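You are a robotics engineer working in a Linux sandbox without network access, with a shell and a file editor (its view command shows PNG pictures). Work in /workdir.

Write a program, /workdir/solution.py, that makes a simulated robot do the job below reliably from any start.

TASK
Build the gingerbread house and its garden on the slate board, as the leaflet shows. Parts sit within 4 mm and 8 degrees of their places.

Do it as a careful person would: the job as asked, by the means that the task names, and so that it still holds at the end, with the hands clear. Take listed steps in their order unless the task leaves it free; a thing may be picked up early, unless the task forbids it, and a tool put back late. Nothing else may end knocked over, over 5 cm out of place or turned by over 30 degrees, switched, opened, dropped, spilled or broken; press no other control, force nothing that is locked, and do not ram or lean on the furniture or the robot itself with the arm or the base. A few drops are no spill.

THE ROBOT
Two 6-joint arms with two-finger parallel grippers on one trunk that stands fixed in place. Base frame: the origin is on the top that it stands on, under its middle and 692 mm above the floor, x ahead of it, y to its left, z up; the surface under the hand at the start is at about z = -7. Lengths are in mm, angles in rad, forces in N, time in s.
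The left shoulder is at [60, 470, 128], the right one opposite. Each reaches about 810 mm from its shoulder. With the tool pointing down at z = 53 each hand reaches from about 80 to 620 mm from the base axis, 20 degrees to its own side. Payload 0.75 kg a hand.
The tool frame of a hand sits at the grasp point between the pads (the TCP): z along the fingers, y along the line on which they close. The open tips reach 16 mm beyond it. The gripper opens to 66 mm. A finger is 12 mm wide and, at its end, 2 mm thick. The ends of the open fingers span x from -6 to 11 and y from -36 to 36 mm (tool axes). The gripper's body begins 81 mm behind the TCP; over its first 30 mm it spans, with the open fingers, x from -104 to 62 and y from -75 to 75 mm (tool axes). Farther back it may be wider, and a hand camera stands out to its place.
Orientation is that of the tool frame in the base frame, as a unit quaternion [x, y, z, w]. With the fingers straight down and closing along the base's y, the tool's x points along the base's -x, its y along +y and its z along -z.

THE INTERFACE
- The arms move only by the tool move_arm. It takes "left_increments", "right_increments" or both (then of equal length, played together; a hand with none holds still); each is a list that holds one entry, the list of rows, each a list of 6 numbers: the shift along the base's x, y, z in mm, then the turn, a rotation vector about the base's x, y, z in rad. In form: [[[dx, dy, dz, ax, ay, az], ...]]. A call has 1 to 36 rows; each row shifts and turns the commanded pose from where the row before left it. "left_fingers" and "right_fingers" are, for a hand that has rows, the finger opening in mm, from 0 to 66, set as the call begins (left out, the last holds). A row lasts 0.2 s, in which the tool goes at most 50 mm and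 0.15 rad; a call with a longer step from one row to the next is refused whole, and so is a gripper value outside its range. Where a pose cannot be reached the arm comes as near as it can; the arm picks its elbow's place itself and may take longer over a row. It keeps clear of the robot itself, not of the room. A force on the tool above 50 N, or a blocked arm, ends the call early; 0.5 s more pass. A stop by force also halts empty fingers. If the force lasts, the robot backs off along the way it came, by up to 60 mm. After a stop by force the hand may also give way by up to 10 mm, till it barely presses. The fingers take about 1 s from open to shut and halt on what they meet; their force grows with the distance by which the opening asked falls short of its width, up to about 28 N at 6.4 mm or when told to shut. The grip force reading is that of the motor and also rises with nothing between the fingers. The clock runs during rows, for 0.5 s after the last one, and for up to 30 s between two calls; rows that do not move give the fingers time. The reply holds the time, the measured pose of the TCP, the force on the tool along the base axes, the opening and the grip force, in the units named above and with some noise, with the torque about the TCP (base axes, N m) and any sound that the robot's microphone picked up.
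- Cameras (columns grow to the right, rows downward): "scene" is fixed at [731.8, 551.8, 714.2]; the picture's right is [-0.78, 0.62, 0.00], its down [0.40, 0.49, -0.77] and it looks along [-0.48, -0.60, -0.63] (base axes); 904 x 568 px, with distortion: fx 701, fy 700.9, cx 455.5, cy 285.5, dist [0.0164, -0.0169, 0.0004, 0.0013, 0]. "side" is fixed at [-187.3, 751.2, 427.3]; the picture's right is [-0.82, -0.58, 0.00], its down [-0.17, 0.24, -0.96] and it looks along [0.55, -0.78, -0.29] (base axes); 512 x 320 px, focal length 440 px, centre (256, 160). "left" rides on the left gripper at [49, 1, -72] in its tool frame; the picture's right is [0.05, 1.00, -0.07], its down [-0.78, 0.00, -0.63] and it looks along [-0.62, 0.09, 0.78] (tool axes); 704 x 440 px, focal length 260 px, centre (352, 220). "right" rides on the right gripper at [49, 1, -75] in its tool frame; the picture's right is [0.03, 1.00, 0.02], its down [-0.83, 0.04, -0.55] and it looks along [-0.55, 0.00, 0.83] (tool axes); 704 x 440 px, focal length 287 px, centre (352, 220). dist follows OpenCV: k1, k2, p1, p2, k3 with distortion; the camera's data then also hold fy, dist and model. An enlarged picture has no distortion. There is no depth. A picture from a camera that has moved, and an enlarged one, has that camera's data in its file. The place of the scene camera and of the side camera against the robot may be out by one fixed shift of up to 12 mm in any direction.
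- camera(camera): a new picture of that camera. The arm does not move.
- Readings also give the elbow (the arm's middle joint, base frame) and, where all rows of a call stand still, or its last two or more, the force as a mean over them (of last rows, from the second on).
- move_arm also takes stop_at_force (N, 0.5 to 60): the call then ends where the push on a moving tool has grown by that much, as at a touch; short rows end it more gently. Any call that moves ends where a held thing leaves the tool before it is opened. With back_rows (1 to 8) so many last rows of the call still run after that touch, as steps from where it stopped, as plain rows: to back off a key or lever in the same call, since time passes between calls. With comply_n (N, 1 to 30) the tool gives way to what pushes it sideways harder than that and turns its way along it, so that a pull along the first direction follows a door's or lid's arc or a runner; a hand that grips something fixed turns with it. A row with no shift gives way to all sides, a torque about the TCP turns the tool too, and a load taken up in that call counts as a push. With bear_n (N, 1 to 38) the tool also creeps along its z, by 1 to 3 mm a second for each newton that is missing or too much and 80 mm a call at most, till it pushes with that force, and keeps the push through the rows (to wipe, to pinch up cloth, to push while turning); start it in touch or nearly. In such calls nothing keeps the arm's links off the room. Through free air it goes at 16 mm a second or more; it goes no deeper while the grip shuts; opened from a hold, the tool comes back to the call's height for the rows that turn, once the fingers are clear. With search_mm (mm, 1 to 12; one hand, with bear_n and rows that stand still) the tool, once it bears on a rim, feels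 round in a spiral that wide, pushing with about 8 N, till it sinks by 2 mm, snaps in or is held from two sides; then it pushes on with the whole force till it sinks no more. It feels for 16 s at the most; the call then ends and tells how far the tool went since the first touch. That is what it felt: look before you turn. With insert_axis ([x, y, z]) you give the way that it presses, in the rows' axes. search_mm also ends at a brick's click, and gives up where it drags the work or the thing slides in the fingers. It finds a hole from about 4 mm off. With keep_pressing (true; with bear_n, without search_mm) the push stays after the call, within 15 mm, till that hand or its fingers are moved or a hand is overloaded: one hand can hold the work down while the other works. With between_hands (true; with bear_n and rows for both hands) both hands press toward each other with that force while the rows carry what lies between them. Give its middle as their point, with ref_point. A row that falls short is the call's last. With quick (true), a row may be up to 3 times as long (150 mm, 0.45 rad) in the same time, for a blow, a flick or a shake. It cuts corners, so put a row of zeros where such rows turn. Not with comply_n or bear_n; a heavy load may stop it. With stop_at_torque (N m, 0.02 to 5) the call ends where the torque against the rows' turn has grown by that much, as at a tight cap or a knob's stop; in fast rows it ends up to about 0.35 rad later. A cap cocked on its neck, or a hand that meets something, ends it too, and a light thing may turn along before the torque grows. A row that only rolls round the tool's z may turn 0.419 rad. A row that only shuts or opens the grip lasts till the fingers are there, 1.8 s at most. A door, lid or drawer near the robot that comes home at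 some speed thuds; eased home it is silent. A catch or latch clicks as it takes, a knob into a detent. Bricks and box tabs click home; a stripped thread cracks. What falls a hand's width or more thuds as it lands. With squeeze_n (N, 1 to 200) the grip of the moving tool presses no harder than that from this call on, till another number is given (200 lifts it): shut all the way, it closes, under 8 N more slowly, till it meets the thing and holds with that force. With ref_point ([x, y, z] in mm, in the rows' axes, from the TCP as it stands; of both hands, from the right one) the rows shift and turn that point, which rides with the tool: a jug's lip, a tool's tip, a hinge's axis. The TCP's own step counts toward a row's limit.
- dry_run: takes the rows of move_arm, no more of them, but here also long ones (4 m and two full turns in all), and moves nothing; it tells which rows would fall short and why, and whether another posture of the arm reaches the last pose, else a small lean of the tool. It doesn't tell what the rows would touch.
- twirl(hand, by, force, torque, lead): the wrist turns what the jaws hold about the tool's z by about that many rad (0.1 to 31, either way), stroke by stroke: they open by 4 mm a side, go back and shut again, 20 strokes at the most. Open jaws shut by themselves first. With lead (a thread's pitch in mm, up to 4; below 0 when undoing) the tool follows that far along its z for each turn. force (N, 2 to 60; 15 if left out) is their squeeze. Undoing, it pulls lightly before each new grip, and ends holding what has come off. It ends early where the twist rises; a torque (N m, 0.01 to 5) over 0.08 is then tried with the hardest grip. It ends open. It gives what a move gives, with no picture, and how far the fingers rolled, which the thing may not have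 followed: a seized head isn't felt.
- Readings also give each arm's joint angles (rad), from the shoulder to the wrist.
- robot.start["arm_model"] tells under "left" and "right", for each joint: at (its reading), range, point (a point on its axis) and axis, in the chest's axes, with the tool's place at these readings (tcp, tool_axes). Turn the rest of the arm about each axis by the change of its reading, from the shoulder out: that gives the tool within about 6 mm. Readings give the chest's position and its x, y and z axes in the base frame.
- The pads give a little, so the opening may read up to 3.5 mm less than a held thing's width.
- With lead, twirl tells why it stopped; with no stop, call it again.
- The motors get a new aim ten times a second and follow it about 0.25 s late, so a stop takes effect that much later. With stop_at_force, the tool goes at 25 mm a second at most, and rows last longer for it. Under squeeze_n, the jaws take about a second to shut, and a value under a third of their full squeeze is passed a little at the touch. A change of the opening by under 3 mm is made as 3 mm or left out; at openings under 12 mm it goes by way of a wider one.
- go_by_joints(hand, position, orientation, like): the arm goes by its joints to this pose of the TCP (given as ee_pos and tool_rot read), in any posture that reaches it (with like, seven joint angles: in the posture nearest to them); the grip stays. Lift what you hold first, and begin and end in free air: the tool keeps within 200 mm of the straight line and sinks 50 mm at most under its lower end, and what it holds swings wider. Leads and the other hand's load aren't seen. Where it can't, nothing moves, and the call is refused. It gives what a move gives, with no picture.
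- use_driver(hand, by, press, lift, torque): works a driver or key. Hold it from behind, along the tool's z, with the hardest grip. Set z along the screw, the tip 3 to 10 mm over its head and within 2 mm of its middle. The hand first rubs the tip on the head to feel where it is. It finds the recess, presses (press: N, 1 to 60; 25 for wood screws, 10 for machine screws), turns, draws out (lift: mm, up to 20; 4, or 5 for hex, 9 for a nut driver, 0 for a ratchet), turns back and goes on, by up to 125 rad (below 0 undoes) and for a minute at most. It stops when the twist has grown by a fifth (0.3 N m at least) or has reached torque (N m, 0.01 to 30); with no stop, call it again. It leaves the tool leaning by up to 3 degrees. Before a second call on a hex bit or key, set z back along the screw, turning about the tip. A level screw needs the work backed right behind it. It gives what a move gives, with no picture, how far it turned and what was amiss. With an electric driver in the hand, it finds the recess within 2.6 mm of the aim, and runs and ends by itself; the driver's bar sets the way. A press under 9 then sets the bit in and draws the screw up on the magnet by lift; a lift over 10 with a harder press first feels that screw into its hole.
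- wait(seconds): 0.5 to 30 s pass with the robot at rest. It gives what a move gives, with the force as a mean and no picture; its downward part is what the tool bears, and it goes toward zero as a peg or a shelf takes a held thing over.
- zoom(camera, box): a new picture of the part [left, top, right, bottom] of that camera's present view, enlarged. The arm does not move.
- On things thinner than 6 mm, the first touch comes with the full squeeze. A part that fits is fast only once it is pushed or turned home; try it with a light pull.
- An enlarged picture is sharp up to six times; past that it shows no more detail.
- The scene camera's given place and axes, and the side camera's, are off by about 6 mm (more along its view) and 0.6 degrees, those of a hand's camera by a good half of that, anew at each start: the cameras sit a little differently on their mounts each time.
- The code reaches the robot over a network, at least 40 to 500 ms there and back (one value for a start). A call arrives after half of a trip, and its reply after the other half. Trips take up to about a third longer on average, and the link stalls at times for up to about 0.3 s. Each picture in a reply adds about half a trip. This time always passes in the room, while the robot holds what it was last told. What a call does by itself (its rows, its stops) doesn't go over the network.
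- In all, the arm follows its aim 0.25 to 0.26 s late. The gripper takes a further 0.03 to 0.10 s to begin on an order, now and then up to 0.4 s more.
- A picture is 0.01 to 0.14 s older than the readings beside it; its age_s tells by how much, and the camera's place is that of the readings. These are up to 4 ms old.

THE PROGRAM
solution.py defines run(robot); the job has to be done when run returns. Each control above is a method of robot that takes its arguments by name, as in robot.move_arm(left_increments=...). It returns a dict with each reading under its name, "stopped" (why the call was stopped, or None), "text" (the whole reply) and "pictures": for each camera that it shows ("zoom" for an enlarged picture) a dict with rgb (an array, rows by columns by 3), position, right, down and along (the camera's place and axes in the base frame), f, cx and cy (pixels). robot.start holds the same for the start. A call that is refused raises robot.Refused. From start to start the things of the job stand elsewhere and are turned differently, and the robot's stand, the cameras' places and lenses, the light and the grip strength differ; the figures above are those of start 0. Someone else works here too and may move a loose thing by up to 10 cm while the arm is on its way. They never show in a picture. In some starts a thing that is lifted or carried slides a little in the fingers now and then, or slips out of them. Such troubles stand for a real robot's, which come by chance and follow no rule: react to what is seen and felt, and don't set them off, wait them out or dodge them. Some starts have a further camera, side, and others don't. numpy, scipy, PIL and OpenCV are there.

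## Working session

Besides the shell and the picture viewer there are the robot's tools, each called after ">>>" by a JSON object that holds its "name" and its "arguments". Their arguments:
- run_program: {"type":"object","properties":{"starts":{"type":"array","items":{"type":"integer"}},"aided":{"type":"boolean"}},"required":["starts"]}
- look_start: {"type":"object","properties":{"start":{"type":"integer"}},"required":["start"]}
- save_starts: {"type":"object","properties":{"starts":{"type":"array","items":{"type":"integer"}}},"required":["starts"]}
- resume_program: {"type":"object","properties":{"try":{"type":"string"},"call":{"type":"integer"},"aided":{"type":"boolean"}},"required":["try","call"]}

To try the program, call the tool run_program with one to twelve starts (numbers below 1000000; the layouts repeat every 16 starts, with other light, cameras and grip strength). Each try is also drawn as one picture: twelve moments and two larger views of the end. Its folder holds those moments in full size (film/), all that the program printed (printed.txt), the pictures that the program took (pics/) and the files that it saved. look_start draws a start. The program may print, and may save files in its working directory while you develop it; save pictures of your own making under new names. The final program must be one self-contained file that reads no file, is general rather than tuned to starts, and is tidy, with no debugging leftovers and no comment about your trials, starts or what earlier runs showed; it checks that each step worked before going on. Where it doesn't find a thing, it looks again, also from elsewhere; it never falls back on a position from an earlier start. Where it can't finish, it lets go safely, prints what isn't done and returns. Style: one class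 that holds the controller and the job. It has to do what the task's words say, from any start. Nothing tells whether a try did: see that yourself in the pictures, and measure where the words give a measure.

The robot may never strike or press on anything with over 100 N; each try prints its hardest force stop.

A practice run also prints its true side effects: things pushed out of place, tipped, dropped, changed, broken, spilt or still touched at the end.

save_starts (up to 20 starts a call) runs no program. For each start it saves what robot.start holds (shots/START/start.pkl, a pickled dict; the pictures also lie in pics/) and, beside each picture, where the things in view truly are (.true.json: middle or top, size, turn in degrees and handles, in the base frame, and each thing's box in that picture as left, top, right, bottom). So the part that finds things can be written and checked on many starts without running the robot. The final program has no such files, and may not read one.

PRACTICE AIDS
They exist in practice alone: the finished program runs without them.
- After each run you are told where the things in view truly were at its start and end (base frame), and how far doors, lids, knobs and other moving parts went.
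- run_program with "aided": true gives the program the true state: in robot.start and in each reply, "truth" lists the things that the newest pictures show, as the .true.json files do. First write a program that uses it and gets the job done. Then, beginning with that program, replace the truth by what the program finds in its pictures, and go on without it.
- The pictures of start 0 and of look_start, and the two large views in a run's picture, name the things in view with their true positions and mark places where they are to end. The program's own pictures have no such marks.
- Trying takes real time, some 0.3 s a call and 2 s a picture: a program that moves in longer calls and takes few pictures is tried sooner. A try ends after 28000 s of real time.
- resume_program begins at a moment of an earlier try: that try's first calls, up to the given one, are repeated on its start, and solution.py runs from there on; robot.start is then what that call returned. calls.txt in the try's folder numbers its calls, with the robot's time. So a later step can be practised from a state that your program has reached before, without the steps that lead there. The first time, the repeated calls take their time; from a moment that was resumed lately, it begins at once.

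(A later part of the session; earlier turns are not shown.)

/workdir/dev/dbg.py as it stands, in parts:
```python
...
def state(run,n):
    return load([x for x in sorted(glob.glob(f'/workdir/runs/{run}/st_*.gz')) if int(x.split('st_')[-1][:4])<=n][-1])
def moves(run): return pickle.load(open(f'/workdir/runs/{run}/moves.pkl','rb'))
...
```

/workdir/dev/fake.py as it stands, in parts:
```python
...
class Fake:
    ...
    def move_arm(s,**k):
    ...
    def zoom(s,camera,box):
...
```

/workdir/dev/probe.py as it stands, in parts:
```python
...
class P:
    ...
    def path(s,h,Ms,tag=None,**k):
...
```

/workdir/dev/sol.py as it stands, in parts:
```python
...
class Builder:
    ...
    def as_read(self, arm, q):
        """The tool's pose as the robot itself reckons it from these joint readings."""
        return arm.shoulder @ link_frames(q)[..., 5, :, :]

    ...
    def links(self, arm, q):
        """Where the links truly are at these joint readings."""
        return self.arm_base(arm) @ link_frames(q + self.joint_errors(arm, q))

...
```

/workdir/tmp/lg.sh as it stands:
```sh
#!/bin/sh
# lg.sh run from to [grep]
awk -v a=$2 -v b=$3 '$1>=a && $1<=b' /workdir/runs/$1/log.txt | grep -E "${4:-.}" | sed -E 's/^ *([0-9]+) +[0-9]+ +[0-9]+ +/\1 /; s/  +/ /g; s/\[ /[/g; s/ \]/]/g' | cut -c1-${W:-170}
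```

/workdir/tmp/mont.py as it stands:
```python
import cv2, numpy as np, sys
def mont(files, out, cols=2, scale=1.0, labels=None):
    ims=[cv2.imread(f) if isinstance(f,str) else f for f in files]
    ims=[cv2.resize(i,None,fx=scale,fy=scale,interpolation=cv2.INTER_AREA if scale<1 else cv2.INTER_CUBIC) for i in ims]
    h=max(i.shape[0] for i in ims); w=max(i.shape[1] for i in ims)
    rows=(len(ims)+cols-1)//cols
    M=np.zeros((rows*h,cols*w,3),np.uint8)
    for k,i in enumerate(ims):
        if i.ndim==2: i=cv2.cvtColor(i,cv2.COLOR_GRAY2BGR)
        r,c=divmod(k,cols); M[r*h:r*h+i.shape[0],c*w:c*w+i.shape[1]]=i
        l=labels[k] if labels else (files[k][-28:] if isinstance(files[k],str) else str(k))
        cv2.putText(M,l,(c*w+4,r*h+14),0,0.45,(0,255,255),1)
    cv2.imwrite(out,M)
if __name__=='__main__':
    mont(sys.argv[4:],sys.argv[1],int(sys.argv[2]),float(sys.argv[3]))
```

>>> {"name": "run_program", "arguments": {"starts": [148,149,150,151,152,153,154,155,156,158], "aided": true}}

```text
start 148: the program ran to its end; ended at 850 s after 749 calls; force stops 0; side effects: none; picture: runs/025_start148/film.png
truly, at the start (base frame, mm): slate board middle [245.0, 96.0, 1.0], turned 98.0 degrees; gingerbread side wall middle [345.0, 401.0, 47.0], turned -73.0 degrees; gingerbread side wall middle [260.0, 376.0, 47.0], turned 107.0 degrees; gingerbread gable middle [387.0, 414.0, 75.0], turned 107.0 degrees; gingerbread gable middle [430.0, 426.0, 75.0], turned 107.0 degrees; gingerbread lower tree half middle [399.0, -222.0, 49.0], turned 89.0 degrees; gingerbread lower tree half middle [358.0, -221.0, 49.0], turned 89.0 degrees; gingerbread upper tree half middle [316.0, -220.0, 49.0], turned 89.0 degrees; gingerbread upper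 tree half middle [440.0, -222.0, 49.0], turned 89.0 degrees; gingerbread fence middle [193.0, -218.0, 26.0], turned 89.0 degrees; gingerbread fence middle [234.0, -219.0, 26.0], turned 89.0 degrees; gingerbread toadstool middle [275.0, -219.0, 30.0], turned 89.0 degrees; gingerbread roof panel middle [302.0, 388.0, 51.0], turned 107.0 degrees; gingerbread roof panel middle [217.0, 363.0, 51.0], turned -73.0 degrees; candy stick middle [216.0, -344.0, -3.0], turned -31.0 degrees; narrow biscuit rack middle [316.0, -220.0, 5.0], turned -91.0 degrees
truly, at the end (base frame, mm): slate board middle [245.0, 96.0, 1.0], turned 98.0 degrees; gingerbread side wall middle [212.0, 41.0, 43.0], turned -172.0 degrees; gingerbread side wall middle [198.0, 139.0, 43.0], turned -172.0 degrees; gingerbread gable middle [152.0, 83.0, 71.0], turned 98.0 degrees; gingerbread gable middle [258.0, 98.0, 71.0], turned 98.0 degrees; gingerbread lower tree half middle [284.0, 216.0, 45.0], turned 98.0 degrees; gingerbread lower tree half middle [314.0, -9.0, 45.0], turned 98.0 degrees; gingerbread upper tree half middle [284.0, 216.0, 45.0], turned -173.0 degrees; gingerbread upper tree half middle [315.0, -9.0, 45.0], turned 8.0 degrees; gingerbread fence middle [366.0, 42.0, 22.0], turned -82.0 degrees; gingerbread fence middle [346.0, 181.0, 22.0], turned 98.0 degrees; gingerbread toadstool middle [314.0, 62.0, 26.0], turned -81.0 degrees; gingerbread roof panel middle [211.0, 56.0, 110.0], turned -172.0 degrees; gingerbread roof panel middle [200.0, 126.0, 110.0], turned -172.0 degrees; candy stick middle [206.0, 91.0, 148.0], turned 8.0 degrees; wide biscuit rack middle [323.0, 395.0, 5.0], turned -73.0 degrees
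749 All parts are in their places.
real 921 cpu 82 open 0

start 149: the program ran to its end; ended at 1224 s after 1191 calls; force stops 0; side effects: ginger stick is still touched; picture: runs/025_start149/film.png
truly, at the start (base frame, mm): slate board middle [301.0, -78.0, 4.0], turned -73.0 degrees; gingerbread side wall middle [129.0, 252.0, 48.0], turned 80.0 degrees; gingerbread side wall middle [170.0, 245.0, 48.0], turned 80.0 degrees; gingerbread gable middle [294.0, 223.0, 74.0], turned 80.0 degrees; gingerbread gable middle [335.0, 216.0, 74.0], turned 80.0 degrees; gingerbread lower tree half middle [350.0, -330.0, 50.0], turned 95.0 degrees; gingerbread lower tree half middle [466.0, -319.0, 50.0], turned -85.0 degrees; gingerbread upper tree half middle [428.0, -323.0, 50.0], turned 95.0 degrees; gingerbread upper tree half middle [389.0, -326.0, 50.0], turned -85.0 degrees; gingerbread fence middle [234.0, -340.0, 28.0], turned 95.0 degrees; gingerbread fence middle [273.0, -337.0, 28.0], turned 95.0 degrees; gingerbread toadstool middle [311.0, -316.0, 32.0], turned 95.0 degrees; gingerbread roof panel middle [211.0, 238.0, 52.0], turned 80.0 degrees; gingerbread roof panel middle [252.0, 231.0, 52.0], turned 80.0 degrees; candy stick middle [127.0, -272.0, 1.0], turned -8.0 degrees; narrow biscuit rack middle [350.0, -330.0, 9.0], turned -85.0 degrees
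truly, at the end (base frame, mm): slate board middle [301.0, -78.0, 4.0], turned -73.0 degrees; gingerbread side wall middle [323.0, -22.0, 44.0], turned 17.0 degrees; gingerbread side wall middle [351.0, -111.0, 44.0], turned 17.0 degrees; gingerbread gable middle [385.0, -51.0, 71.0], turned 107.0 degrees; gingerbread gable middle [289.0, -81.0, 71.0], turned 107.0 degrees; gingerbread lower tree half middle [221.0, 9.0, 46.0], turned -73.0 degrees; gingerbread lower tree half middle [284.0, -195.0, 46.0], turned 107.0 degrees; gingerbread upper tree half middle [284.0, -194.0, 46.0], turned -162.0 degrees; gingerbread upper tree half middle [221.0, 10.0, 46.0], turned 16.0 degrees; gingerbread fence middle [220.0, -172.0, 24.0], turned 107.0 degrees; gingerbread fence middle [181.0, -46.0, 24.0], turned 107.0 degrees; gingerbread toadstool middle [231.0, -57.0, 28.0], turned -72.0 degrees; gingerbread roof panel middle [251.0, 218.0, 26.0], turned 80.0 degrees; gingerbread roof panel middle [348.0, -98.0, 108.0], turned -163.0 degrees; candy stick middle [337.0, -65.0, 165.0], turned 18.0 degrees; rooibos box middle [539.0, -30.0, 50.0], turned 121.0 degrees
638 Trouble: an arm was stopped: stopped in row 3 (right hand): the held thing left the tool; 
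730 Trouble: a roof panel is lost
819 Trouble: a roof panel is lost
908 Trouble: a roof panel is lost
997 Trouble: a roof panel is lost
1106 Trouble: a part that was in its place has shifted
1191 Trouble: a roof panel is lost
KeyError('too many troubles')
real 1340 cpu 178 open 2

start 150: the program ran to its end; ended at 824 s after 726 calls; force stops 0; side effects: none; picture: runs/025_start150/film.png
truly, at the start (base frame, mm): slate board middle [233.0, 16.0, -1.0], turned -87.0 degrees; gingerbread side wall middle [230.0, 277.0, 41.0], turned -82.0 degrees; gingerbread side wall middle [270.0, 283.0, 41.0], turned 98.0 degrees; gingerbread gable middle [310.0, 288.0, 67.0], turned 98.0 degrees; gingerbread gable middle [150.0, 266.0, 67.0], turned -82.0 degrees; gingerbread lower tree half middle [309.0, -231.0, 43.0], turned 99.0 degrees; gingerbread lower tree half middle [346.0, -225.0, 43.0], turned 99.0 degrees; gingerbread upper tree half middle [383.0, -218.0, 43.0], turned 99.0 degrees; gingerbread upper tree half middle [420.0, -212.0, 43.0], turned 99.0 degrees; gingerbread fence middle [198.0, -249.0, 22.0], turned 99.0 degrees; gingerbread fence middle [235.0, -243.0, 22.0], turned 99.0 degrees; gingerbread toadstool middle [272.0, -237.0, 25.0], turned 99.0 degrees; gingerbread roof panel middle [351.0, 294.0, 45.0], turned 98.0 degrees; gingerbread roof panel middle [190.0, 272.0, 45.0], turned 98.0 degrees; candy stick middle [306.0, -312.0, -4.0], turned -180.0 degrees; pepper mill middle [493.0, 177.0, 74.0], turned -29.0 degrees
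truly, at the end (base frame, mm): slate board middle [233.0, 16.0, -1.0], turned -87.0 degrees; gingerbread side wall middle [268.0, 63.0, 37.0], turned -177.0 degrees; gingerbread side wall middle [273.0, -27.0, 37.0], turned 3.0 degrees; gingerbread gable middle [221.0, 15.0, 63.0], turned 93.0 degrees; gingerbread gable middle [319.0, 20.0, 63.0], turned 93.0 degrees; gingerbread lower tree half middle [190.0, -90.0, 39.0], turned 93.0 degrees; gingerbread lower tree half middle [178.0, 116.0, 39.0], turned 93.0 degrees; gingerbread upper tree half middle [189.0, -91.0, 39.0], turned 3.0 degrees; gingerbread upper tree half middle [178.0, 116.0, 39.0], turned -177.0 degrees; gingerbread fence middle [127.0, 75.0, 18.0], turned -86.0 degrees; gingerbread fence middle [134.0, -53.0, 18.0], turned 93.0 degrees; gingerbread toadstool middle [172.0, 52.0, 22.0], turned 93.0 degrees; gingerbread roof panel middle [270.0, -14.0, 99.0], turned -177.0 degrees; gingerbread roof panel middle [268.0, 50.0, 99.0], turned 3.0 degrees; candy stick middle [270.0, 18.0, 133.0], turned 3.0 degrees; wide biscuit rack middle [250.0, 280.0, 3.0], turned -82.0 degrees
317 Trouble: the fingers did not get round the upper tree half
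726 All parts are in their places.
real 902 cpu 85 open 0

start 151: the program ran to its end; ended at 748 s after 731 calls; force stops 0; side effects: none; picture: runs/025_start151/film.png
truly, at the start (base frame, mm): slate board middle [298.0, -59.0, 5.0], turned 175.0 degrees; gingerbread side wall middle [273.0, 297.0, 48.0], turned 73.0 degrees; gingerbread side wall middle [390.0, 260.0, 48.0], turned 73.0 degrees; gingerbread gable middle [429.0, 248.0, 74.0], turned 73.0 degrees; gingerbread gable middle [468.0, 236.0, 74.0], turned 73.0 degrees; gingerbread lower tree half middle [450.0, -314.0, 50.0], turned 72.0 degrees; gingerbread lower tree half middle [413.0, -303.0, 50.0], turned 72.0 degrees; gingerbread upper tree half middle [377.0, -291.0, 50.0], turned 72.0 degrees; gingerbread upper tree half middle [486.0, -326.0, 50.0], turned 72.0 degrees; gingerbread fence middle [268.0, -257.0, 29.0], turned 72.0 degrees; gingerbread fence middle [304.0, -268.0, 29.0], turned 72.0 degrees; gingerbread toadstool middle [341.0, -280.0, 32.0], turned 72.0 degrees; gingerbread roof panel middle [351.0, 272.0, 52.0], turned 73.0 degrees; gingerbread roof panel middle [312.0, 285.0, 52.0], turned 73.0 degrees; candy stick middle [143.0, -289.0, 2.0], turned 31.0 degrees; wide biscuit rack middle [370.0, 266.0, 10.0], turned -107.0 degrees
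truly, at the end (base frame, mm): slate board middle [298.0, -59.0, 5.0], turned 175.0 degrees; gingerbread side wall middle [248.0, -93.0, 44.0], turned -95.0 degrees; gingerbread side wall middle [340.0, -100.0, 44.0], turned -95.0 degrees; gingerbread gable middle [298.0, -47.0, 70.0], turned -5.0 degrees; gingerbread gable middle [290.0, -146.0, 70.0], turned 175.0 degrees; gingerbread lower tree half middle [198.0, -1.0, 46.0], turned -5.0 degrees; gingerbread lower tree half middle [407.0, -19.0, 46.0], turned 175.0 degrees; gingerbread upper tree half middle [199.0, -1.0, 46.0], turned 85.0 degrees; gingerbread upper tree half middle [407.0, -18.0, 46.0], turned 85.0 degrees; gingerbread fence middle [242.0, 48.0, 25.0], turned 175.0 degrees; gingerbread fence middle [371.0, 39.0, 25.0], turned 176.0 degrees; gingerbread toadstool middle [343.0, -4.0, 28.0], turned -5.0 degrees; gingerbread roof panel middle [326.0, -98.0, 106.0], turned 85.0 degrees; gingerbread roof panel middle [262.0, -94.0, 106.0], turned -95.0 degrees; candy stick middle [294.0, -96.0, 141.0], turned 85.0 degrees; pepper mill middle [347.0, 458.0, 89.0], turned -110.0 degrees
731 All parts are in their places.
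real 836 cpu 78 open 0

start 152: the program ran to its end; ended at 891 s after 761 calls; force stops 0; side effects: none; picture: runs/025_start152/film.png
truly, at the start (base frame, mm): slate board middle [431.0, 82.0, 1.0], turned -94.0 degrees; gingerbread side wall middle [370.0, 395.0, 47.0], turned -112.0 degrees; gingerbread side wall middle [329.0, 411.0, 47.0], turned -112.0 degrees; gingerbread gable middle [411.0, 379.0, 75.0], turned 68.0 degrees; gingerbread gable middle [452.0, 363.0, 75.0], turned 68.0 degrees; gingerbread lower tree half middle [453.0, -176.0, 49.0], turned -89.0 degrees; gingerbread lower tree half middle [412.0, -177.0, 49.0], turned 91.0 degrees; gingerbread upper tree half middle [371.0, -178.0, 49.0], turned -89.0 degrees; gingerbread upper tree half middle [494.0, -175.0, 49.0], turned 92.0 degrees; gingerbread fence middle [249.0, -181.0, 27.0], turned 91.0 degrees; gingerbread fence middle [290.0, -180.0, 27.0], turned 91.0 degrees; gingerbread toadstool middle [330.0, -179.0, 30.0], turned 91.0 degrees; gingerbread roof panel middle [288.0, 428.0, 51.0], turned -112.0 degrees; gingerbread roof panel middle [247.0, 444.0, 51.0], turned -112.0 degrees; candy stick middle [153.0, -81.0, -2.0], turned 71.0 degrees; narrow biscuit rack middle [371.0, -178.0, 6.0], turned -89.0 degrees
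truly, at the end (base frame, mm): slate board middle [432.0, 83.0, 1.0], turned -94.0 degrees; gingerbread side wall middle [469.0, 32.0, 43.0], turned -4.0 degrees; gingerbread side wall middle [475.0, 130.0, 43.0], turned -4.0 degrees; gingerbread gable middle [419.0, 85.0, 71.0], turned -94.0 degrees; gingerbread gable middle [525.0, 78.0, 71.0], turned 86.0 degrees; gingerbread lower tree half middle [386.0, 200.0, 45.0], turned 86.0 degrees; gingerbread lower tree half middle [371.0, -25.0, 45.0], turned 86.0 degrees; gingerbread upper tree half middle [371.0, -25.0, 45.0], turned 176.0 degrees; gingerbread upper tree half middle [386.0, 199.0, 45.0], turned 177.0 degrees; gingerbread fence middle [316.0, 21.0, 22.0], turned 86.0 degrees; gingerbread fence middle [326.0, 160.0, 22.0], turned 86.0 degrees; gingerbread toadstool middle [371.0, 130.0, 26.0], turned 86.0 degrees; gingerbread roof panel middle [471.0, 46.0, 110.0], turned -4.0 degrees; gingerbread roof panel middle [475.0, 116.0, 110.0], turned 176.0 degrees; candy stick middle [472.0, 81.0, 147.0], turned 176.0 degrees; stick rest middle [341.0, -349.0, 3.0], turned -82.0 degrees
761 All parts are in their places.
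real 954 cpu 77 open 0

start 153: the program ran to its end; ended at 902 s after 734 calls; force stops 0; side effects: none; picture: runs/025_start153/film.png
truly, at the start (base frame, mm): slate board middle [256.0, -51.0, 1.0], turned 162.0 degrees; gingerbread side wall middle [319.0, 283.0, 46.0], turned -87.0 degrees; gingerbread side wall middle [276.0, 281.0, 46.0], turned -87.0 degrees; gingerbread gable middle [362.0, 285.0, 73.0], turned 93.0 degrees; gingerbread gable middle [406.0, 287.0, 73.0], turned 93.0 degrees; gingerbread lower tree half middle [590.0, -303.0, 48.0], turned -84.0 degrees; gingerbread lower tree half middle [550.0, -308.0, 48.0], turned -84.0 degrees; gingerbread upper tree half middle [470.0, -316.0, 48.0], turned 96.0 degrees; gingerbread upper tree half middle [510.0, -312.0, 48.0], turned 96.0 degrees; gingerbread fence middle [349.0, -330.0, 26.0], turned 96.0 degrees; gingerbread fence middle [389.0, -325.0, 26.0], turned 96.0 degrees; gingerbread toadstool middle [429.0, -321.0, 29.0], turned 96.0 degrees; gingerbread roof panel middle [189.0, 278.0, 50.0], turned 93.0 degrees; gingerbread roof panel middle [232.0, 280.0, 50.0], turned 93.0 degrees; candy stick middle [297.0, -387.0, -3.0], turned 87.0 degrees; wide biscuit rack middle [297.0, 282.0, 5.0], turned -87.0 degrees
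truly, at the end (base frame, mm): slate board middle [256.0, -51.0, 1.0], turned 162.0 degrees; gingerbread side wall middle [289.0, -104.0, 42.0], turned 72.0 degrees; gingerbread side wall middle [197.0, -74.0, 42.0], turned 72.0 degrees; gingerbread gable middle [227.0, -139.0, 69.0], turned 162.0 degrees; gingerbread gable middle [259.0, -39.0, 69.0], turned 162.0 degrees; gingerbread lower tree half middle [377.0, -35.0, 44.0], turned 163.0 degrees; gingerbread lower tree half middle [165.0, 32.0, 44.0], turned -17.0 degrees; gingerbread upper tree half middle [165.0, 33.0, 44.0], turned -107.0 degrees; gingerbread upper tree half middle [377.0, -34.0, 44.0], turned 73.0 degrees; gingerbread fence middle [354.0, 32.0, 22.0], turned 163.0 degrees; gingerbread fence middle [223.0, 73.0, 22.0], turned -18.0 degrees; gingerbread toadstool middle [314.0, -4.0, 25.0], turned -18.0 degrees; gingerbread roof panel middle [210.0, -79.0, 108.0], turned -108.0 degrees; gingerbread roof panel middle [276.0, -100.0, 108.0], turned -108.0 degrees; candy stick middle [244.0, -88.0, 145.0], turned 72.0 degrees; wide biscuit rack middle [297.0, 282.0, 5.0], turned -87.0 degrees
734 All parts are in their places.
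real 937 cpu 75 open 0

start 154: the program ran to its end; ended at 716 s after 716 calls; force stops 0; side effects: none; picture: runs/025_start154/film.png
truly, at the start (base frame, mm): slate board middle [335.0, -4.0, 0.0], turned -174.0 degrees; gingerbread side wall middle [311.0, -316.0, 47.0], turned 108.0 degrees; gingerbread side wall middle [353.0, -302.0, 47.0], turned -72.0 degrees; gingerbread gable middle [481.0, -262.0, 75.0], turned 108.0 degrees; gingerbread gable middle [523.0, -248.0, 75.0], turned 108.0 degrees; gingerbread lower tree half middle [269.0, 314.0, 49.0], turned 94.0 degrees; gingerbread lower tree half middle [310.0, 317.0, 49.0], turned 94.0 degrees; gingerbread upper tree half middle [351.0, 319.0, 49.0], turned 94.0 degrees; gingerbread upper tree half middle [393.0, 322.0, 49.0], turned 94.0 degrees; gingerbread fence middle [144.0, 306.0, 26.0], turned 94.0 degrees; gingerbread fence middle [186.0, 308.0, 26.0], turned 94.0 degrees; gingerbread toadstool middle [227.0, 311.0, 29.0], turned -83.0 degrees; gingerbread roof panel middle [396.0, -289.0, 51.0], turned 108.0 degrees; gingerbread roof panel middle [438.0, -275.0, 51.0], turned -72.0 degrees; candy stick middle [281.0, -454.0, -3.0], turned 17.0 degrees; narrow biscuit rack middle [269.0, 314.0, 5.0], turned -86.0 degrees
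truly, at the end (base frame, mm): slate board middle [335.0, -4.0, 0.0], turned -174.0 degrees; gingerbread side wall middle [289.0, -51.0, 42.0], turned -84.0 degrees; gingerbread side wall middle [388.0, -41.0, 42.0], turned -84.0 degrees; gingerbread gable middle [345.0, -99.0, 71.0], turned 6.0 degrees; gingerbread gable middle [334.0, 8.0, 71.0], turned 6.0 degrees; gingerbread lower tree half middle [216.0, 38.0, 44.0], turned 6.0 degrees; gingerbread lower tree half middle [443.0, 61.0, 44.0], turned 6.0 degrees; gingerbread upper tree half middle [216.0, 37.0, 44.0], turned 96.0 degrees; gingerbread upper tree half middle [443.0, 60.0, 44.0], turned 95.0 degrees; gingerbread fence middle [394.0, 114.0, 22.0], turned 6.0 degrees; gingerbread fence middle [254.0, 100.0, 22.0], turned 6.0 degrees; gingerbread toadstool middle [372.0, 64.0, 25.0], turned -174.0 degrees; gingerbread roof panel middle [374.0, -41.0, 111.0], turned 96.0 degrees; gingerbread roof panel middle [304.0, -50.0, 111.0], turned -84.0 degrees; candy stick middle [339.0, -45.0, 148.0], turned 96.0 degrees; narrow biscuit rack middle [268.0, 314.0, 5.0], turned -86.0 degrees
716 All parts are in their places.
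real 815 cpu 76 open 0

start 155: the program ran to its end; ended at 780 s after 730 calls; force stops 0; side effects: none; picture: runs/025_start155/film.png
truly, at the start (base frame, mm): slate board middle [279.0, -49.0, 9.0], turned -100.0 degrees; gingerbread side wall middle [185.0, 270.0, 53.0], turned 85.0 degrees; gingerbread side wall middle [227.0, 266.0, 53.0], turned 85.0 degrees; gingerbread gable middle [353.0, 255.0, 80.0], turned 85.0 degrees; gingerbread gable middle [395.0, 251.0, 80.0], turned 85.0 degrees; gingerbread lower tree half middle [386.0, -337.0, 55.0], turned 77.0 degrees; gingerbread lower tree half middle [349.0, -328.0, 55.0], turned 76.0 degrees; gingerbread upper tree half middle [424.0, -347.0, 55.0], turned 76.0 degrees; gingerbread upper tree half middle [311.0, -318.0, 55.0], turned 76.0 degrees; gingerbread fence middle [197.0, -289.0, 33.0], turned 76.0 degrees; gingerbread fence middle [235.0, -299.0, 33.0], turned 76.0 degrees; gingerbread toadstool middle [273.0, -309.0, 36.0], turned 76.0 degrees; gingerbread roof panel middle [269.0, 262.0, 57.0], turned 85.0 degrees; gingerbread roof panel middle [311.0, 259.0, 57.0], turned 85.0 degrees; candy stick middle [395.0, -460.0, 6.0], turned -63.0 degrees; coconut milk tin middle [537.0, -15.0, 51.0], turned 50.0 degrees
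truly, at the end (base frame, mm): slate board middle [279.0, -49.0, 9.0], turned -100.0 degrees; gingerbread side wall middle [325.0, -9.0, 49.0], turned -9.0 degrees; gingerbread side wall middle [310.0, -101.0, 49.0], turned -9.0 degrees; gingerbread gable middle [268.0, -47.0, 76.0], turned 80.0 degrees; gingerbread gable middle [368.0, -64.0, 76.0], turned 81.0 degrees; gingerbread lower tree half middle [247.0, 66.0, 51.0], turned -100.0 degrees; gingerbread lower tree half middle [211.0, -146.0, 51.0], turned 80.0 degrees; gingerbread upper tree half middle [248.0, 66.0, 51.0], turned 171.0 degrees; gingerbread upper tree half middle [212.0, -146.0, 51.0], turned -9.0 degrees; gingerbread fence middle [164.0, -97.0, 29.0], turned 81.0 degrees; gingerbread fence middle [186.0, 35.0, 29.0], turned 81.0 degrees; gingerbread toadstool middle [226.0, 2.0, 33.0], turned -99.0 degrees; gingerbread roof panel middle [324.0, -22.0, 113.0], turned -10.0 degrees; gingerbread roof panel middle [313.0, -88.0, 113.0], turned 170.0 degrees; candy stick middle [318.0, -55.0, 148.0], turned -10.0 degrees; narrow biscuit rack middle [310.0, -318.0, 14.0], turned -104.0 degrees
730 All parts are in their places.
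real 877 cpu 79 open 0

start 156: the program ran to its end; ended at 744 s after 719 calls; force stops 0; side effects: none; picture: runs/025_start156/film.png
truly, at the start (base frame, mm): slate board middle [204.0, 60.0, 1.0], turned 178.0 degrees; gingerbread side wall middle [373.0, 277.0, 43.0], turned 106.0 degrees; gingerbread side wall middle [412.0, 288.0, 43.0], turned 106.0 degrees; gingerbread gable middle [528.0, 321.0, 69.0], turned 106.0 degrees; gingerbread gable middle [566.0, 331.0, 69.0], turned 106.0 degrees; gingerbread lower tree half middle [219.0, -159.0, 45.0], turned 97.0 degrees; gingerbread lower tree half middle [256.0, -155.0, 45.0], turned 97.0 degrees; gingerbread upper tree half middle [293.0, -150.0, 45.0], turned 97.0 degrees; gingerbread upper tree half middle [330.0, -146.0, 45.0], turned 97.0 degrees; gingerbread fence middle [108.0, -173.0, 24.0], turned 97.0 degrees; gingerbread fence middle [145.0, -168.0, 24.0], turned 97.0 degrees; gingerbread toadstool middle [182.0, -164.0, 28.0], turned 97.0 degrees; gingerbread roof panel middle [450.0, 299.0, 47.0], turned 106.0 degrees; gingerbread roof panel middle [489.0, 310.0, 47.0], turned 106.0 degrees; candy stick middle [201.0, -305.0, -2.0], turned 14.0 degrees; narrow biscuit rack middle [219.0, -159.0, 6.0], turned -83.0 degrees
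truly, at the end (base frame, mm): slate board middle [204.0, 60.0, 1.0], turned 178.0 degrees; gingerbread side wall middle [158.0, 24.0, 39.0], turned 88.0 degrees; gingerbread side wall middle [248.0, 21.0, 39.0], turned 88.0 degrees; gingerbread gable middle [204.0, 72.0, 65.0], turned 178.0 degrees; gingerbread gable middle [201.0, -26.0, 65.0], turned 178.0 degrees; gingerbread lower tree half middle [309.0, 104.0, 41.0], turned 178.0 degrees; gingerbread lower tree half middle [103.0, 111.0, 41.0], turned 178.0 degrees; gingerbread upper tree half middle [309.0, 104.0, 41.0], turned 88.0 degrees; gingerbread upper tree half middle [102.0, 112.0, 41.0], turned 88.0 degrees; gingerbread fence middle [144.0, 162.0, 21.0], turned 178.0 degrees; gingerbread fence middle [271.0, 157.0, 21.0], turned 178.0 degrees; gingerbread toadstool middle [245.0, 117.0, 24.0], turned 178.0 degrees; gingerbread roof panel middle [234.0, 21.0, 100.0], turned 88.0 degrees; gingerbread roof panel middle [171.0, 23.0, 100.0], turned 88.0 degrees; candy stick middle [202.0, 22.0, 134.0], turned -92.0 degrees; stick rest middle [160.0, -270.0, 6.0], turned -69.0 degrees
719 All parts are in their places.
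real 831 cpu 79 open 0

start 158: the program ran to its end; ended at 809 s after 751 calls; force stops 0; side effects: none; picture: runs/025_start158/film.png
truly, at the start (base frame, mm): slate board middle [249.0, 94.0, 2.0], turned -111.0 degrees; gingerbread side wall middle [243.0, 419.0, 47.0], turned 97.0 degrees; gingerbread side wall middle [286.0, 424.0, 47.0], turned 97.0 degrees; gingerbread gable middle [416.0, 441.0, 75.0], turned 97.0 degrees; gingerbread gable middle [373.0, 436.0, 75.0], turned -83.0 degrees; gingerbread lower tree half middle [376.0, -192.0, 49.0], turned 102.0 degrees; gingerbread lower tree half middle [297.0, -209.0, 49.0], turned -78.0 degrees; gingerbread upper tree half middle [336.0, -201.0, 49.0], turned -78.0 degrees; gingerbread upper tree half middle [416.0, -184.0, 49.0], turned 102.0 degrees; gingerbread fence middle [177.0, -235.0, 27.0], turned 102.0 degrees; gingerbread fence middle [217.0, -227.0, 27.0], turned 102.0 degrees; gingerbread toadstool middle [257.0, -218.0, 30.0], turned 102.0 degrees; gingerbread roof panel middle [330.0, 430.0, 51.0], turned -83.0 degrees; gingerbread roof panel middle [460.0, 447.0, 51.0], turned -83.0 degrees; candy stick middle [319.0, -379.0, -2.0], turned 6.0 degrees; wide biscuit rack middle [351.0, 433.0, 7.0], turned -83.0 degrees
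truly, at the end (base frame, mm): slate board middle [249.0, 95.0, 2.0], turned -111.0 degrees; gingerbread side wall middle [270.0, 35.0, 43.0], turned -21.0 degrees; gingerbread side wall middle [305.0, 126.0, 43.0], turned -21.0 degrees; gingerbread gable middle [238.0, 99.0, 71.0], turned -111.0 degrees; gingerbread gable middle [336.0, 61.0, 71.0], turned 69.0 degrees; gingerbread lower tree half middle [240.0, 217.0, 45.0], turned 69.0 degrees; gingerbread lower tree half middle [160.0, 10.0, 45.0], turned -111.0 degrees; gingerbread upper tree half middle [161.0, 10.0, 45.0], turned -22.0 degrees; gingerbread upper tree half middle [240.0, 217.0, 45.0], turned 159.0 degrees; gingerbread fence middle [123.0, 69.0, 23.0], turned -111.0 degrees; gingerbread fence middle [172.0, 199.0, 23.0], turned 69.0 degrees; gingerbread toadstool middle [206.0, 157.0, 26.0], turned 68.0 degrees; gingerbread roof panel middle [274.0, 48.0, 110.0], turned -21.0 degrees; gingerbread roof panel middle [300.0, 112.0, 110.0], turned -21.0 degrees; candy stick middle [287.0, 80.0, 147.0], turned -21.0 degrees; stick rest middle [364.0, -321.0, 4.0], turned -89.0 degrees
643 Trouble: no clear way for the left arm
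692 Trouble: the candy stick has been moved
751 All parts are in their places.
real 893 cpu 98 open 0
```

```bash
cd /workdir; grep -H GRIP runs/025*/log.txt | sed 's/runs.025_start//; s/.log.txt//' | tr -s ' ' | cut -c1-110 | head -50; sh tmp/lg.sh 025_start149 615 642 '.' | cut -c1-150
```

```text
148: 648 736 74 GRIP roof panel travel (5.9, 24.0) (6.2, 16.3) z 118
149: 222 256 33 GRIP lower tree half travel (6.3, 12.0) (5.8, 14.0) z 44
149: 638 652 69 GRIP roof panel travel (6.1, 12.5) (0.0, 18.4) z 80
152: 242 309 38 GRIP lower tree half set_fingers (5.9, 14.3) (5.1, 13.6) z 162
615 fuse sc90 ri89 le76 si83 | ro*:435/0.94/0.9 up:43/1.00/0.0 si:258/0.64/0.0 ga:182/0.90/0.1 ga:131/0.84/0.1
616 set_fingers left 1 gap 14.2
617 withdraw l [-1.7 5.3 5.7] left [1.8 -0. -1.2 -0.2 0.1 0.2] P -8.1
618 withdraw l [-5.5 22.5 23.2] left [1.7 1.6 -0.2 -0.1 -0.1 0.3] P -8.2
622 fuse sc95 ri92 le72 si84 | lo:27/0.85/0.1 up:80/0.89/0.0 si:225/0.56/0.2 ga:190/0.94/0.2 ga:166/0.93/0.4 ro:485/0.93/0.6
622 DONE roof panel [0.6 0.2 0. -0. -0.1 0.3] misfit 0.14
622 PLAN roof panel -> roof 3.2 room 0 r-58,77/-40 end 1 14
623 travel right 24 gap 65.5 q [1.62 0.74 1.03 -0.87 0.86 2.58]
624 fuse ri91 | wi:187/0.86/0.6 ro:203/0.98/0.5
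625 set_fingers right 1 gap 18.4
626 make_way left 7 gap 14.2 q [-0.85 0.33 1.05 -0.01 0.94 1.74]
627 travel right 18 gap 18.4 q [1.34 0.62 1.16 0.06 0.7 -0.2]
628 fuse ri98 | wi:258/0.99/0.4 ro:115/0.99/0.5
629 grasp r [2.9 4.2 -8.6] left [0.7 -0.5 1.7 0.2 0.1 -0.5] P -0.3
630 grasp r [2.9 14.8 -16.7] left [-0.3 -0.4 -1.1 -0.2 0.1 -0.4] P -0.4
631 settle r [0.4 4.7 -7.2] left [-0.8 1.5 1. 0.1 0. 0.1] P -0.6
632 settle r [-0.8 1.5 1.] left [-1.1 0.1 1.9 0.1 -0.1 0.2] P 0.0
633 settle r [-1.1 0.1 1.9] left [0.8 0.6 -0.6 0.2 -0. -0.2] P -9.0
634 set_fingers right 1 gap 6.1
635 set_fingers right 1 gap 6.1
636 grasp r [0. 0. 6.] left [0.4 0.6 0. 0.4 -0.1 -0.1] P -8.9
637 grasp r [0.4 0.6 29.7] left [-0.1 -0.8 -1.9 0.3 -0.1 -0.1] P -8.6
638 HALT t: 651.6
638 GRIP roof panel travel (6.1, 12.5) (0.0, 18.4) z 80
638 travel right 13 gap 0.0 q [1.35 0.58 1.06 0.01 0.9 0.03]
638 TOLD Trouble: an arm was stopped: stopped in row 3 (right hand): the held thing left the tool; the commanded pose is now the measured one
639 set_fingers right 1 gap 18.0
640 travel left 22 gap 14.2 q [-0.82 0.02 1.34 -0.04 1.76 -0.86]
641 set_fingers left 1 gap 65.8
642 travel right 13 gap 18.0 q [0.87 0.04 1.24 -0.06 1.86 0.85]
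```

```bash
cd /workdir && grep -H "JUMP" runs/025*/log.txt | sed 's/runs.025_start//; s/.log.txt//' | tr -s ' ' | cut -c1-110; sh tmp/lg.sh 025_start149 205 232 'fuse|GRIP|PLAN' | cut -c1-150; cat > solution.py <<'EOF'
def run(robot):
    s=robot.start; print(s['right_finger_gap'],s['right_grip_force'],s['right_ee_pos'])
    def see():
        z=robot.zoom(camera='right',box=[150,100,560,400]); return [[v for k,v in t.items() if 'middle' in k or 'turn' in k] for t in z['truth'] if 'roof' in str(t)]
    print(see())
    for i in range(12):
        r=robot.move_arm(right_increments=[[[0,0,3,0,0,0]]*2]); print(r['right_finger_gap'],r['right_grip_force'],r['right_ee_pos'][2],r['stopped'],see())
        if r['stopped']: break
EOF
```

```text
205 fuse sc94 ri76 le90 si88 | bo:231/0.97/0.0 fe:267/0.79/0.2 lo:399/0.88/0.6
205 PLAN lower tree half -> lower 0.5 room 0 r10,66/10f end 0 0
208 fuse ri86 | na:86/0.87/0.0 up:87/0.84/0.2 lo:118/0.88/0.0
212 fuse ri71 | na:77/0.99/0.3 up:32/0.66/0.1 lo:118/0.55/0.2
222 GRIP lower tree half travel (6.3, 12.0) (5.8, 14.0) z 44
227 fuse sc94 ri84 le90 si90 | lo*:297/0.91/5.1 bo:454/0.96/0.1 to:166/0.86/0.1 fe:248/0.81/0.2
```

>>> {"name": "resume_program", "arguments": {"try": "025_start149", "call": 637, "aided": true}}

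```text
start 149: the program ran to its end; ended at 652 s after 3 calls; force stops 0; side effects: none; picture: runs/026_start149/film.png
truly, at the start (base frame, mm): slate board middle [301.0, -78.0, 4.0], turned -73.0 degrees; gingerbread side wall middle [129.0, 252.0, 48.0], turned 80.0 degrees; gingerbread side wall middle [170.0, 245.0, 48.0], turned 80.0 degrees; gingerbread gable middle [294.0, 223.0, 74.0], turned 80.0 degrees; gingerbread gable middle [335.0, 216.0, 74.0], turned 80.0 degrees; gingerbread lower tree half middle [350.0, -330.0, 50.0], turned 95.0 degrees; gingerbread lower tree half middle [466.0, -319.0, 50.0], turned -85.0 degrees; gingerbread upper tree half middle [428.0, -323.0, 50.0], turned 95.0 degrees; gingerbread upper tree half middle [389.0, -326.0, 50.0], turned -85.0 degrees; gingerbread fence middle [234.0, -340.0, 28.0], turned 95.0 degrees; gingerbread fence middle [273.0, -337.0, 28.0], turned 95.0 degrees; gingerbread toadstool middle [311.0, -316.0, 32.0], turned 95.0 degrees; gingerbread roof panel middle [211.0, 238.0, 52.0], turned 80.0 degrees; gingerbread roof panel middle [252.0, 231.0, 52.0], turned 80.0 degrees; candy stick middle [127.0, -272.0, 1.0], turned -8.0 degrees; narrow biscuit rack middle [350.0, -330.0, 9.0], turned -85.0 degrees
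truly, at the end (base frame, mm): slate board middle [301.0, -78.0, 4.0], turned -73.0 degrees; gingerbread side wall middle [323.0, -22.0, 44.0], turned 17.0 degrees; gingerbread side wall middle [351.0, -111.0, 44.0], turned 17.0 degrees; gingerbread gable middle [385.0, -51.0, 71.0], turned 107.0 degrees; gingerbread gable middle [289.0, -81.0, 71.0], turned 107.0 degrees; gingerbread lower tree half middle [221.0, 9.0, 46.0], turned -73.0 degrees; gingerbread lower tree half middle [284.0, -195.0, 46.0], turned 107.0 degrees; gingerbread upper tree half middle [284.0, -194.0, 46.0], turned -162.0 degrees; gingerbread upper tree half middle [221.0, 10.0, 46.0], turned 16.0 degrees; gingerbread fence middle [220.0, -172.0, 24.0], turned 107.0 degrees; gingerbread fence middle [181.0, -46.0, 24.0], turned 107.0 degrees; gingerbread toadstool middle [231.0, -57.0, 28.0], turned -72.0 degrees; gingerbread roof panel middle [250.0, 222.0, 26.0], turned 80.0 degrees; gingerbread roof panel middle [348.0, -98.0, 108.0], turned -163.0 degrees; candy stick middle [127.0, -272.0, 1.0], turned -8.0 degrees; wide biscuit rack middle [232.0, 234.0, 9.0], turned -100.0 degrees
6.1 12.2 [205.3, 176.7, 122.5]
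[[], []]
0.0 21.1 135.0 stopped in row 2 (right hand): the held thing left the tool; the commanded pose is now the measured one [[], []]
```

```bash
cd /workdir && cat > solution.py <<'EOF'
def run(robot):
    def see():
        z=robot.zoom(camera='right',box=[100,40,610,400]); return [str(t)[30:90] for t in z['truth'] if 'roof' in str(t)][:1]
    def mv(rows,**k):
        r=robot.move_arm(right_increments=[rows],**k); print(r['right_finger_gap'],r['right_grip_force'],r['right_ee_pos'],r['stopped'],see()); return r
    mv([[1.3,7.4,-5,0,0,0]]*2)
    mv([[0]*6],right_fingers=0,squeeze_n=14); mv([[0]*6],right_fingers=0,squeeze_n=14)
    mv([[0,0,12,0,0,0]]); mv([[0,0,6,0,0,0]]*5)
    for i in range(5):
        if mv([[0,0,5,0,0,0]]*2)['stopped']: break
EOF
```

```text
(no output)
```

>>> {"name": "resume_program", "arguments": {"try": "025_start149", "call": 633, "aided": true}}

```text
start 149: the program ran to its end; ended at 658 s after 20 calls; force stops 0; side effects: none; picture: runs/027_start149/film.png
truly, at the start (base frame, mm): slate board middle [301.0, -78.0, 4.0], turned -73.0 degrees; gingerbread side wall middle [129.0, 252.0, 48.0], turned 80.0 degrees; gingerbread side wall middle [170.0, 245.0, 48.0], turned 80.0 degrees; gingerbread gable middle [294.0, 223.0, 74.0], turned 80.0 degrees; gingerbread gable middle [335.0, 216.0, 74.0], turned 80.0 degrees; gingerbread lower tree half middle [350.0, -330.0, 50.0], turned 95.0 degrees; gingerbread lower tree half middle [466.0, -319.0, 50.0], turned -85.0 degrees; gingerbread upper tree half middle [428.0, -323.0, 50.0], turned 95.0 degrees; gingerbread upper tree half middle [389.0, -326.0, 50.0], turned -85.0 degrees; gingerbread fence middle [234.0, -340.0, 28.0], turned 95.0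 degrees; gingerbread fence middle [273.0, -337.0, 28.0], turned 95.0 degrees; gingerbread toadstool middle [311.0, -316.0, 32.0], turned 95.0 degrees; gingerbread roof panel middle [211.0, 238.0, 52.0], turned 80.0 degrees; gingerbread roof panel middle [252.0, 231.0, 52.0], turned 80.0 degrees; candy stick middle [127.0, -272.0, 1.0], turned -8.0 degrees; narrow biscuit rack middle [350.0, -330.0, 9.0], turned -85.0 degrees
truly, at the end (base frame, mm): slate board middle [301.0, -78.0, 4.0], turned -73.0 degrees; gingerbread side wall middle [323.0, -22.0, 44.0], turned 17.0 degrees; gingerbread side wall middle [351.0, -111.0, 44.0], turned 17.0 degrees; gingerbread gable middle [385.0, -51.0, 71.0], turned 107.0 degrees; gingerbread gable middle [289.0, -81.0, 71.0], turned 107.0 degrees; gingerbread lower tree half middle [221.0, 9.0, 46.0], turned -73.0 degrees; gingerbread lower tree half middle [284.0, -195.0, 46.0], turned 107.0 degrees; gingerbread upper tree half middle [284.0, -194.0, 46.0], turned -162.0 degrees; gingerbread upper tree half middle [221.0, 10.0, 46.0], turned 16.0 degrees; gingerbread fence middle [220.0, -172.0, 24.0], turned 107.0 degrees; gingerbread fence middle [181.0, -46.0, 24.0], turned 107.0 degrees; gingerbread toadstool middle [231.0, -57.0, 28.0], turned -72.0 degrees; gingerbread roof panel middle [211.0, 238.0, 52.0], turned 80.0 degrees; gingerbread roof panel middle [348.0, -98.0, 108.0], turned -163.0 degrees; candy stick middle [127.0, -272.0, 1.0], turned -8.0 degrees; wide biscuit rack middle [232.0, 234.0, 9.0], turned -100.0 degrees
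18.4 0.1 [207.9, 190.7, 102.3] None ["el', 'centre': [211.0, 238.0, 52.0], 'size': [136.0, 7.0, 86"]
6.0 12.3 [207.8, 191.2, 102.0] None ["el', 'centre': [211.0, 238.0, 52.0], 'size': [136.0, 7.0, 86"]
6.0 12.0 [207.8, 191.2, 102.0] None ["el', 'centre': [211.0, 238.0, 52.0], 'size': [136.0, 7.0, 86"]
0.0 21.4 [207.3, 190.7, 109.8] stopped in row 1 (right hand): the held thing left the tool; the commanded pose is now the measured one ["el', 'centre': [211.0, 238.0, 52.0], 'size': [136.0, 7.0, 86"]
0.0 21.4 [206.8, 191.3, 133.0] None ["el', 'centre': [211.0, 238.0, 52.0], 'size': [136.0, 7.0, 86"]
0.0 21.4 [207.2, 192.7, 148.8] None ["el', 'centre': [211.0, 238.0, 52.0], 'size': [136.0, 7.0, 86"]
0.0 21.3 [207.0, 192.7, 159.9] None ["el', 'centre': [211.0, 238.0, 52.0], 'size': [136.0, 7.0, 86"]
0.0 21.5 [207.2, 192.7, 172.1] None ["el', 'centre': [211.0, 238.0, 52.0], 'size': [136.0, 7.0, 86"]
0.0 20.9 [207.0, 193.2, 188.5] None ["el', 'centre': [211.0, 238.0, 52.0], 'size': [136.0, 7.0, 86"]
0.0 21.7 [206.9, 192.7, 198.8] None ["el', 'centre': [211.0, 238.0, 52.0], 'size': [136.0, 7.0, 86"]
```

```bash
cd /workdir && sed -n '630,640p' runs/025_start149/calls.txt | tr '\n' ';'; echo; tail -22 runs/027_start149/calls.txt | head -5;  python3 - <<'EOF'
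import sys; sys.path[:0]=['/workdir/dev']
from dbg import *
b=state('025_start149',622); a=b.arms[1]
for m in moves('025_start149'):
    if 631<=m['n']<=638: print(m['n'],b.as_read(a,m['q'])[:3,3],b.as_read(a,m['cmd'])[:3,3],b.links(a,m['q'])[5][:3,3])
EOF
python3 tmp/mont.py tmp/m.png 3 0.6 $(ls runs/027_start149/pics/*zoom.png | head -4) $(ls runs/026_start149/pics/*zoom.png)
```

```text
630 642.4 s move_arm;631 643.4 s move_arm;632 644.2 s move_arm;633 645.0 s move_arm;634 646.4 s move_arm;635 647.1 s move_arm;636 648.0 s move_arm;637 649.7 s move_arm;638 651.6 s move_arm;639 652.8 s move_arm;640 657.8 s move_arm;
632 644.2 s move_arm
633 645.0 s move_arm
634 646.0 s move_arm
635 646.0 s zoom
636 647.5 s move_arm
631 [206.6 174.9  81.9] [206.  181.1  85.2] [203.2 179.4  90.1]
632 [206.9 176.3  81. ] [205.5 181.2  84.8] [203.5 180.8  89.2]
633 [205.  175.8  83.5] [204.7 180.8 116.6] [201.6 180.3  91.7]
634 [205.3 175.8  85.4] [204.7 180.8 116.6] [201.9 180.3  93.7]
635 [205.3 175.8  85.4] [204.7 180.8 116.6] [201.9 180.3  93.7]
636 [205.  175.2  91.5] [205.5 180.9 128.6] [201.5 179.7  99.7]
637 [205.9 176.8 123.1] [205.3 179.1 158.3] [202.  181.2 131.3]
638 [195.4 141.2 155.4] [195.4 141.2 155.4] [191.3 145.5 162.8]
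```

View /workdir/tmp/m.png

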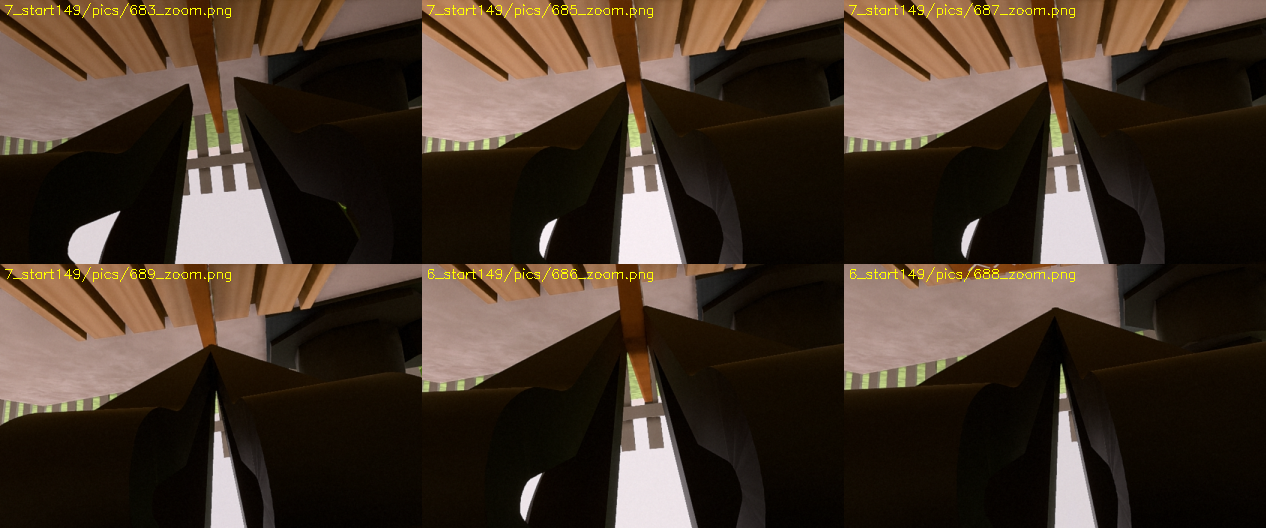

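```bash
cd /workdir && sed -i 's/mv(\[\[0,0,12,0,0,0\]\])/mv([[0,0,36,0,0,0]])/; s/str(t)\[30:90\]/t["centre"]/; s/\[1.3,7.4,-5,0,0,0\]/[1.3,7.4,-4,0,0,0]/' solution.py; cat solution.py | tail -5
```

```text
    mv([[1.3,7.4,-4,0,0,0]]*2)
    mv([[0]*6],right_fingers=0,squeeze_n=14); mv([[0]*6],right_fingers=0,squeeze_n=14)
    mv([[0,0,36,0,0,0]]); mv([[0,0,6,0,0,0]]*5)
    for i in range(5):
        if mv([[0,0,5,0,0,0]]*2)['stopped']: break
```

>>> {"name": "resume_program", "arguments": {"try": "025_start149", "call": 632, "aided": true}}

```text
start 149: the program ran to its end; ended at 653 s after 12 calls; force stops 0; side effects: none; picture: runs/028_start149/film.png
truly, at the start (base frame, mm): slate board middle [301.0, -78.0, 4.0], turned -73.0 degrees; gingerbread side wall middle [129.0, 252.0, 48.0], turned 80.0 degrees; gingerbread side wall middle [170.0, 245.0, 48.0], turned 80.0 degrees; gingerbread gable middle [294.0, 223.0, 74.0], turned 80.0 degrees; gingerbread gable middle [335.0, 216.0, 74.0], turned 80.0 degrees; gingerbread lower tree half middle [350.0, -330.0, 50.0], turned 95.0 degrees; gingerbread lower tree half middle [466.0, -319.0, 50.0], turned -85.0 degrees; gingerbread upper tree half middle [428.0, -323.0, 50.0], turned 95.0 degrees; gingerbread upper tree half middle [389.0, -326.0, 50.0], turned -85.0 degrees; gingerbread fence middle [234.0, -340.0, 28.0], turned 95.0 degrees; gingerbread fence middle [273.0, -337.0, 28.0], turned 95.0 degrees; gingerbread toadstool middle [311.0, -316.0, 32.0], turned 95.0 degrees; gingerbread roof panel middle [211.0, 238.0, 52.0], turned 80.0 degrees; gingerbread roof panel middle [252.0, 231.0, 52.0], turned 80.0 degrees; candy stick middle [127.0, -272.0, 1.0], turned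 -8.0 degrees; narrow biscuit rack middle [350.0, -330.0, 9.0], turned -85.0 degrees
truly, at the end (base frame, mm): slate board middle [301.0, -78.0, 4.0], turned -73.0 degrees; gingerbread side wall middle [323.0, -22.0, 44.0], turned 17.0 degrees; gingerbread side wall middle [351.0, -111.0, 44.0], turned 17.0 degrees; gingerbread gable middle [385.0, -51.0, 71.0], turned 107.0 degrees; gingerbread gable middle [289.0, -81.0, 71.0], turned 107.0 degrees; gingerbread lower tree half middle [221.0, 9.0, 46.0], turned -73.0 degrees; gingerbread lower tree half middle [284.0, -195.0, 46.0], turned 107.0 degrees; gingerbread upper tree half middle [284.0, -194.0, 46.0], turned -162.0 degrees; gingerbread upper tree half middle [221.0, 10.0, 46.0], turned 16.0 degrees; gingerbread fence middle [220.0, -172.0, 24.0], turned 107.0 degrees; gingerbread fence middle [181.0, -46.0, 24.0], turned 107.0 degrees; gingerbread toadstool middle [231.0, -57.0, 28.0], turned -72.0 degrees; gingerbread roof panel middle [250.0, 217.0, 26.0], turned 80.0 degrees; gingerbread roof panel middle [348.0, -98.0, 108.0], turned -163.0 degrees; candy stick middle [127.0, -272.0, 1.0], turned -8.0 degrees; wide biscuit rack middle [232.0, 234.0, 9.0], turned -100.0 degrees
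18.4 0.1 [208.2, 189.7, 72.0] None [[211.0, 238.0, 52.0]]
6.1 12.2 [207.7, 190.9, 72.2] None [[211.0, 238.0, 52.0]]
6.1 12.2 [207.6, 190.9, 72.2] None [[211.0, 238.0, 52.0]]
6.1 12.4 [207.5, 190.2, 89.9] None [[210.0, 237.0, 69.0]]
0.0 17.7 [208.1, 193.2, 123.4] stopped in row 5 (right hand): the held thing left the tool; the commanded pose is now the measured one [[250.0, 217.0, 26.0]]
0.0 17.4 [208.5, 193.2, 122.2] stopped in row 1 (right hand): the held thing left the tool; the commanded pose is now the measured one [[250.0, 217.0, 26.0]]
```

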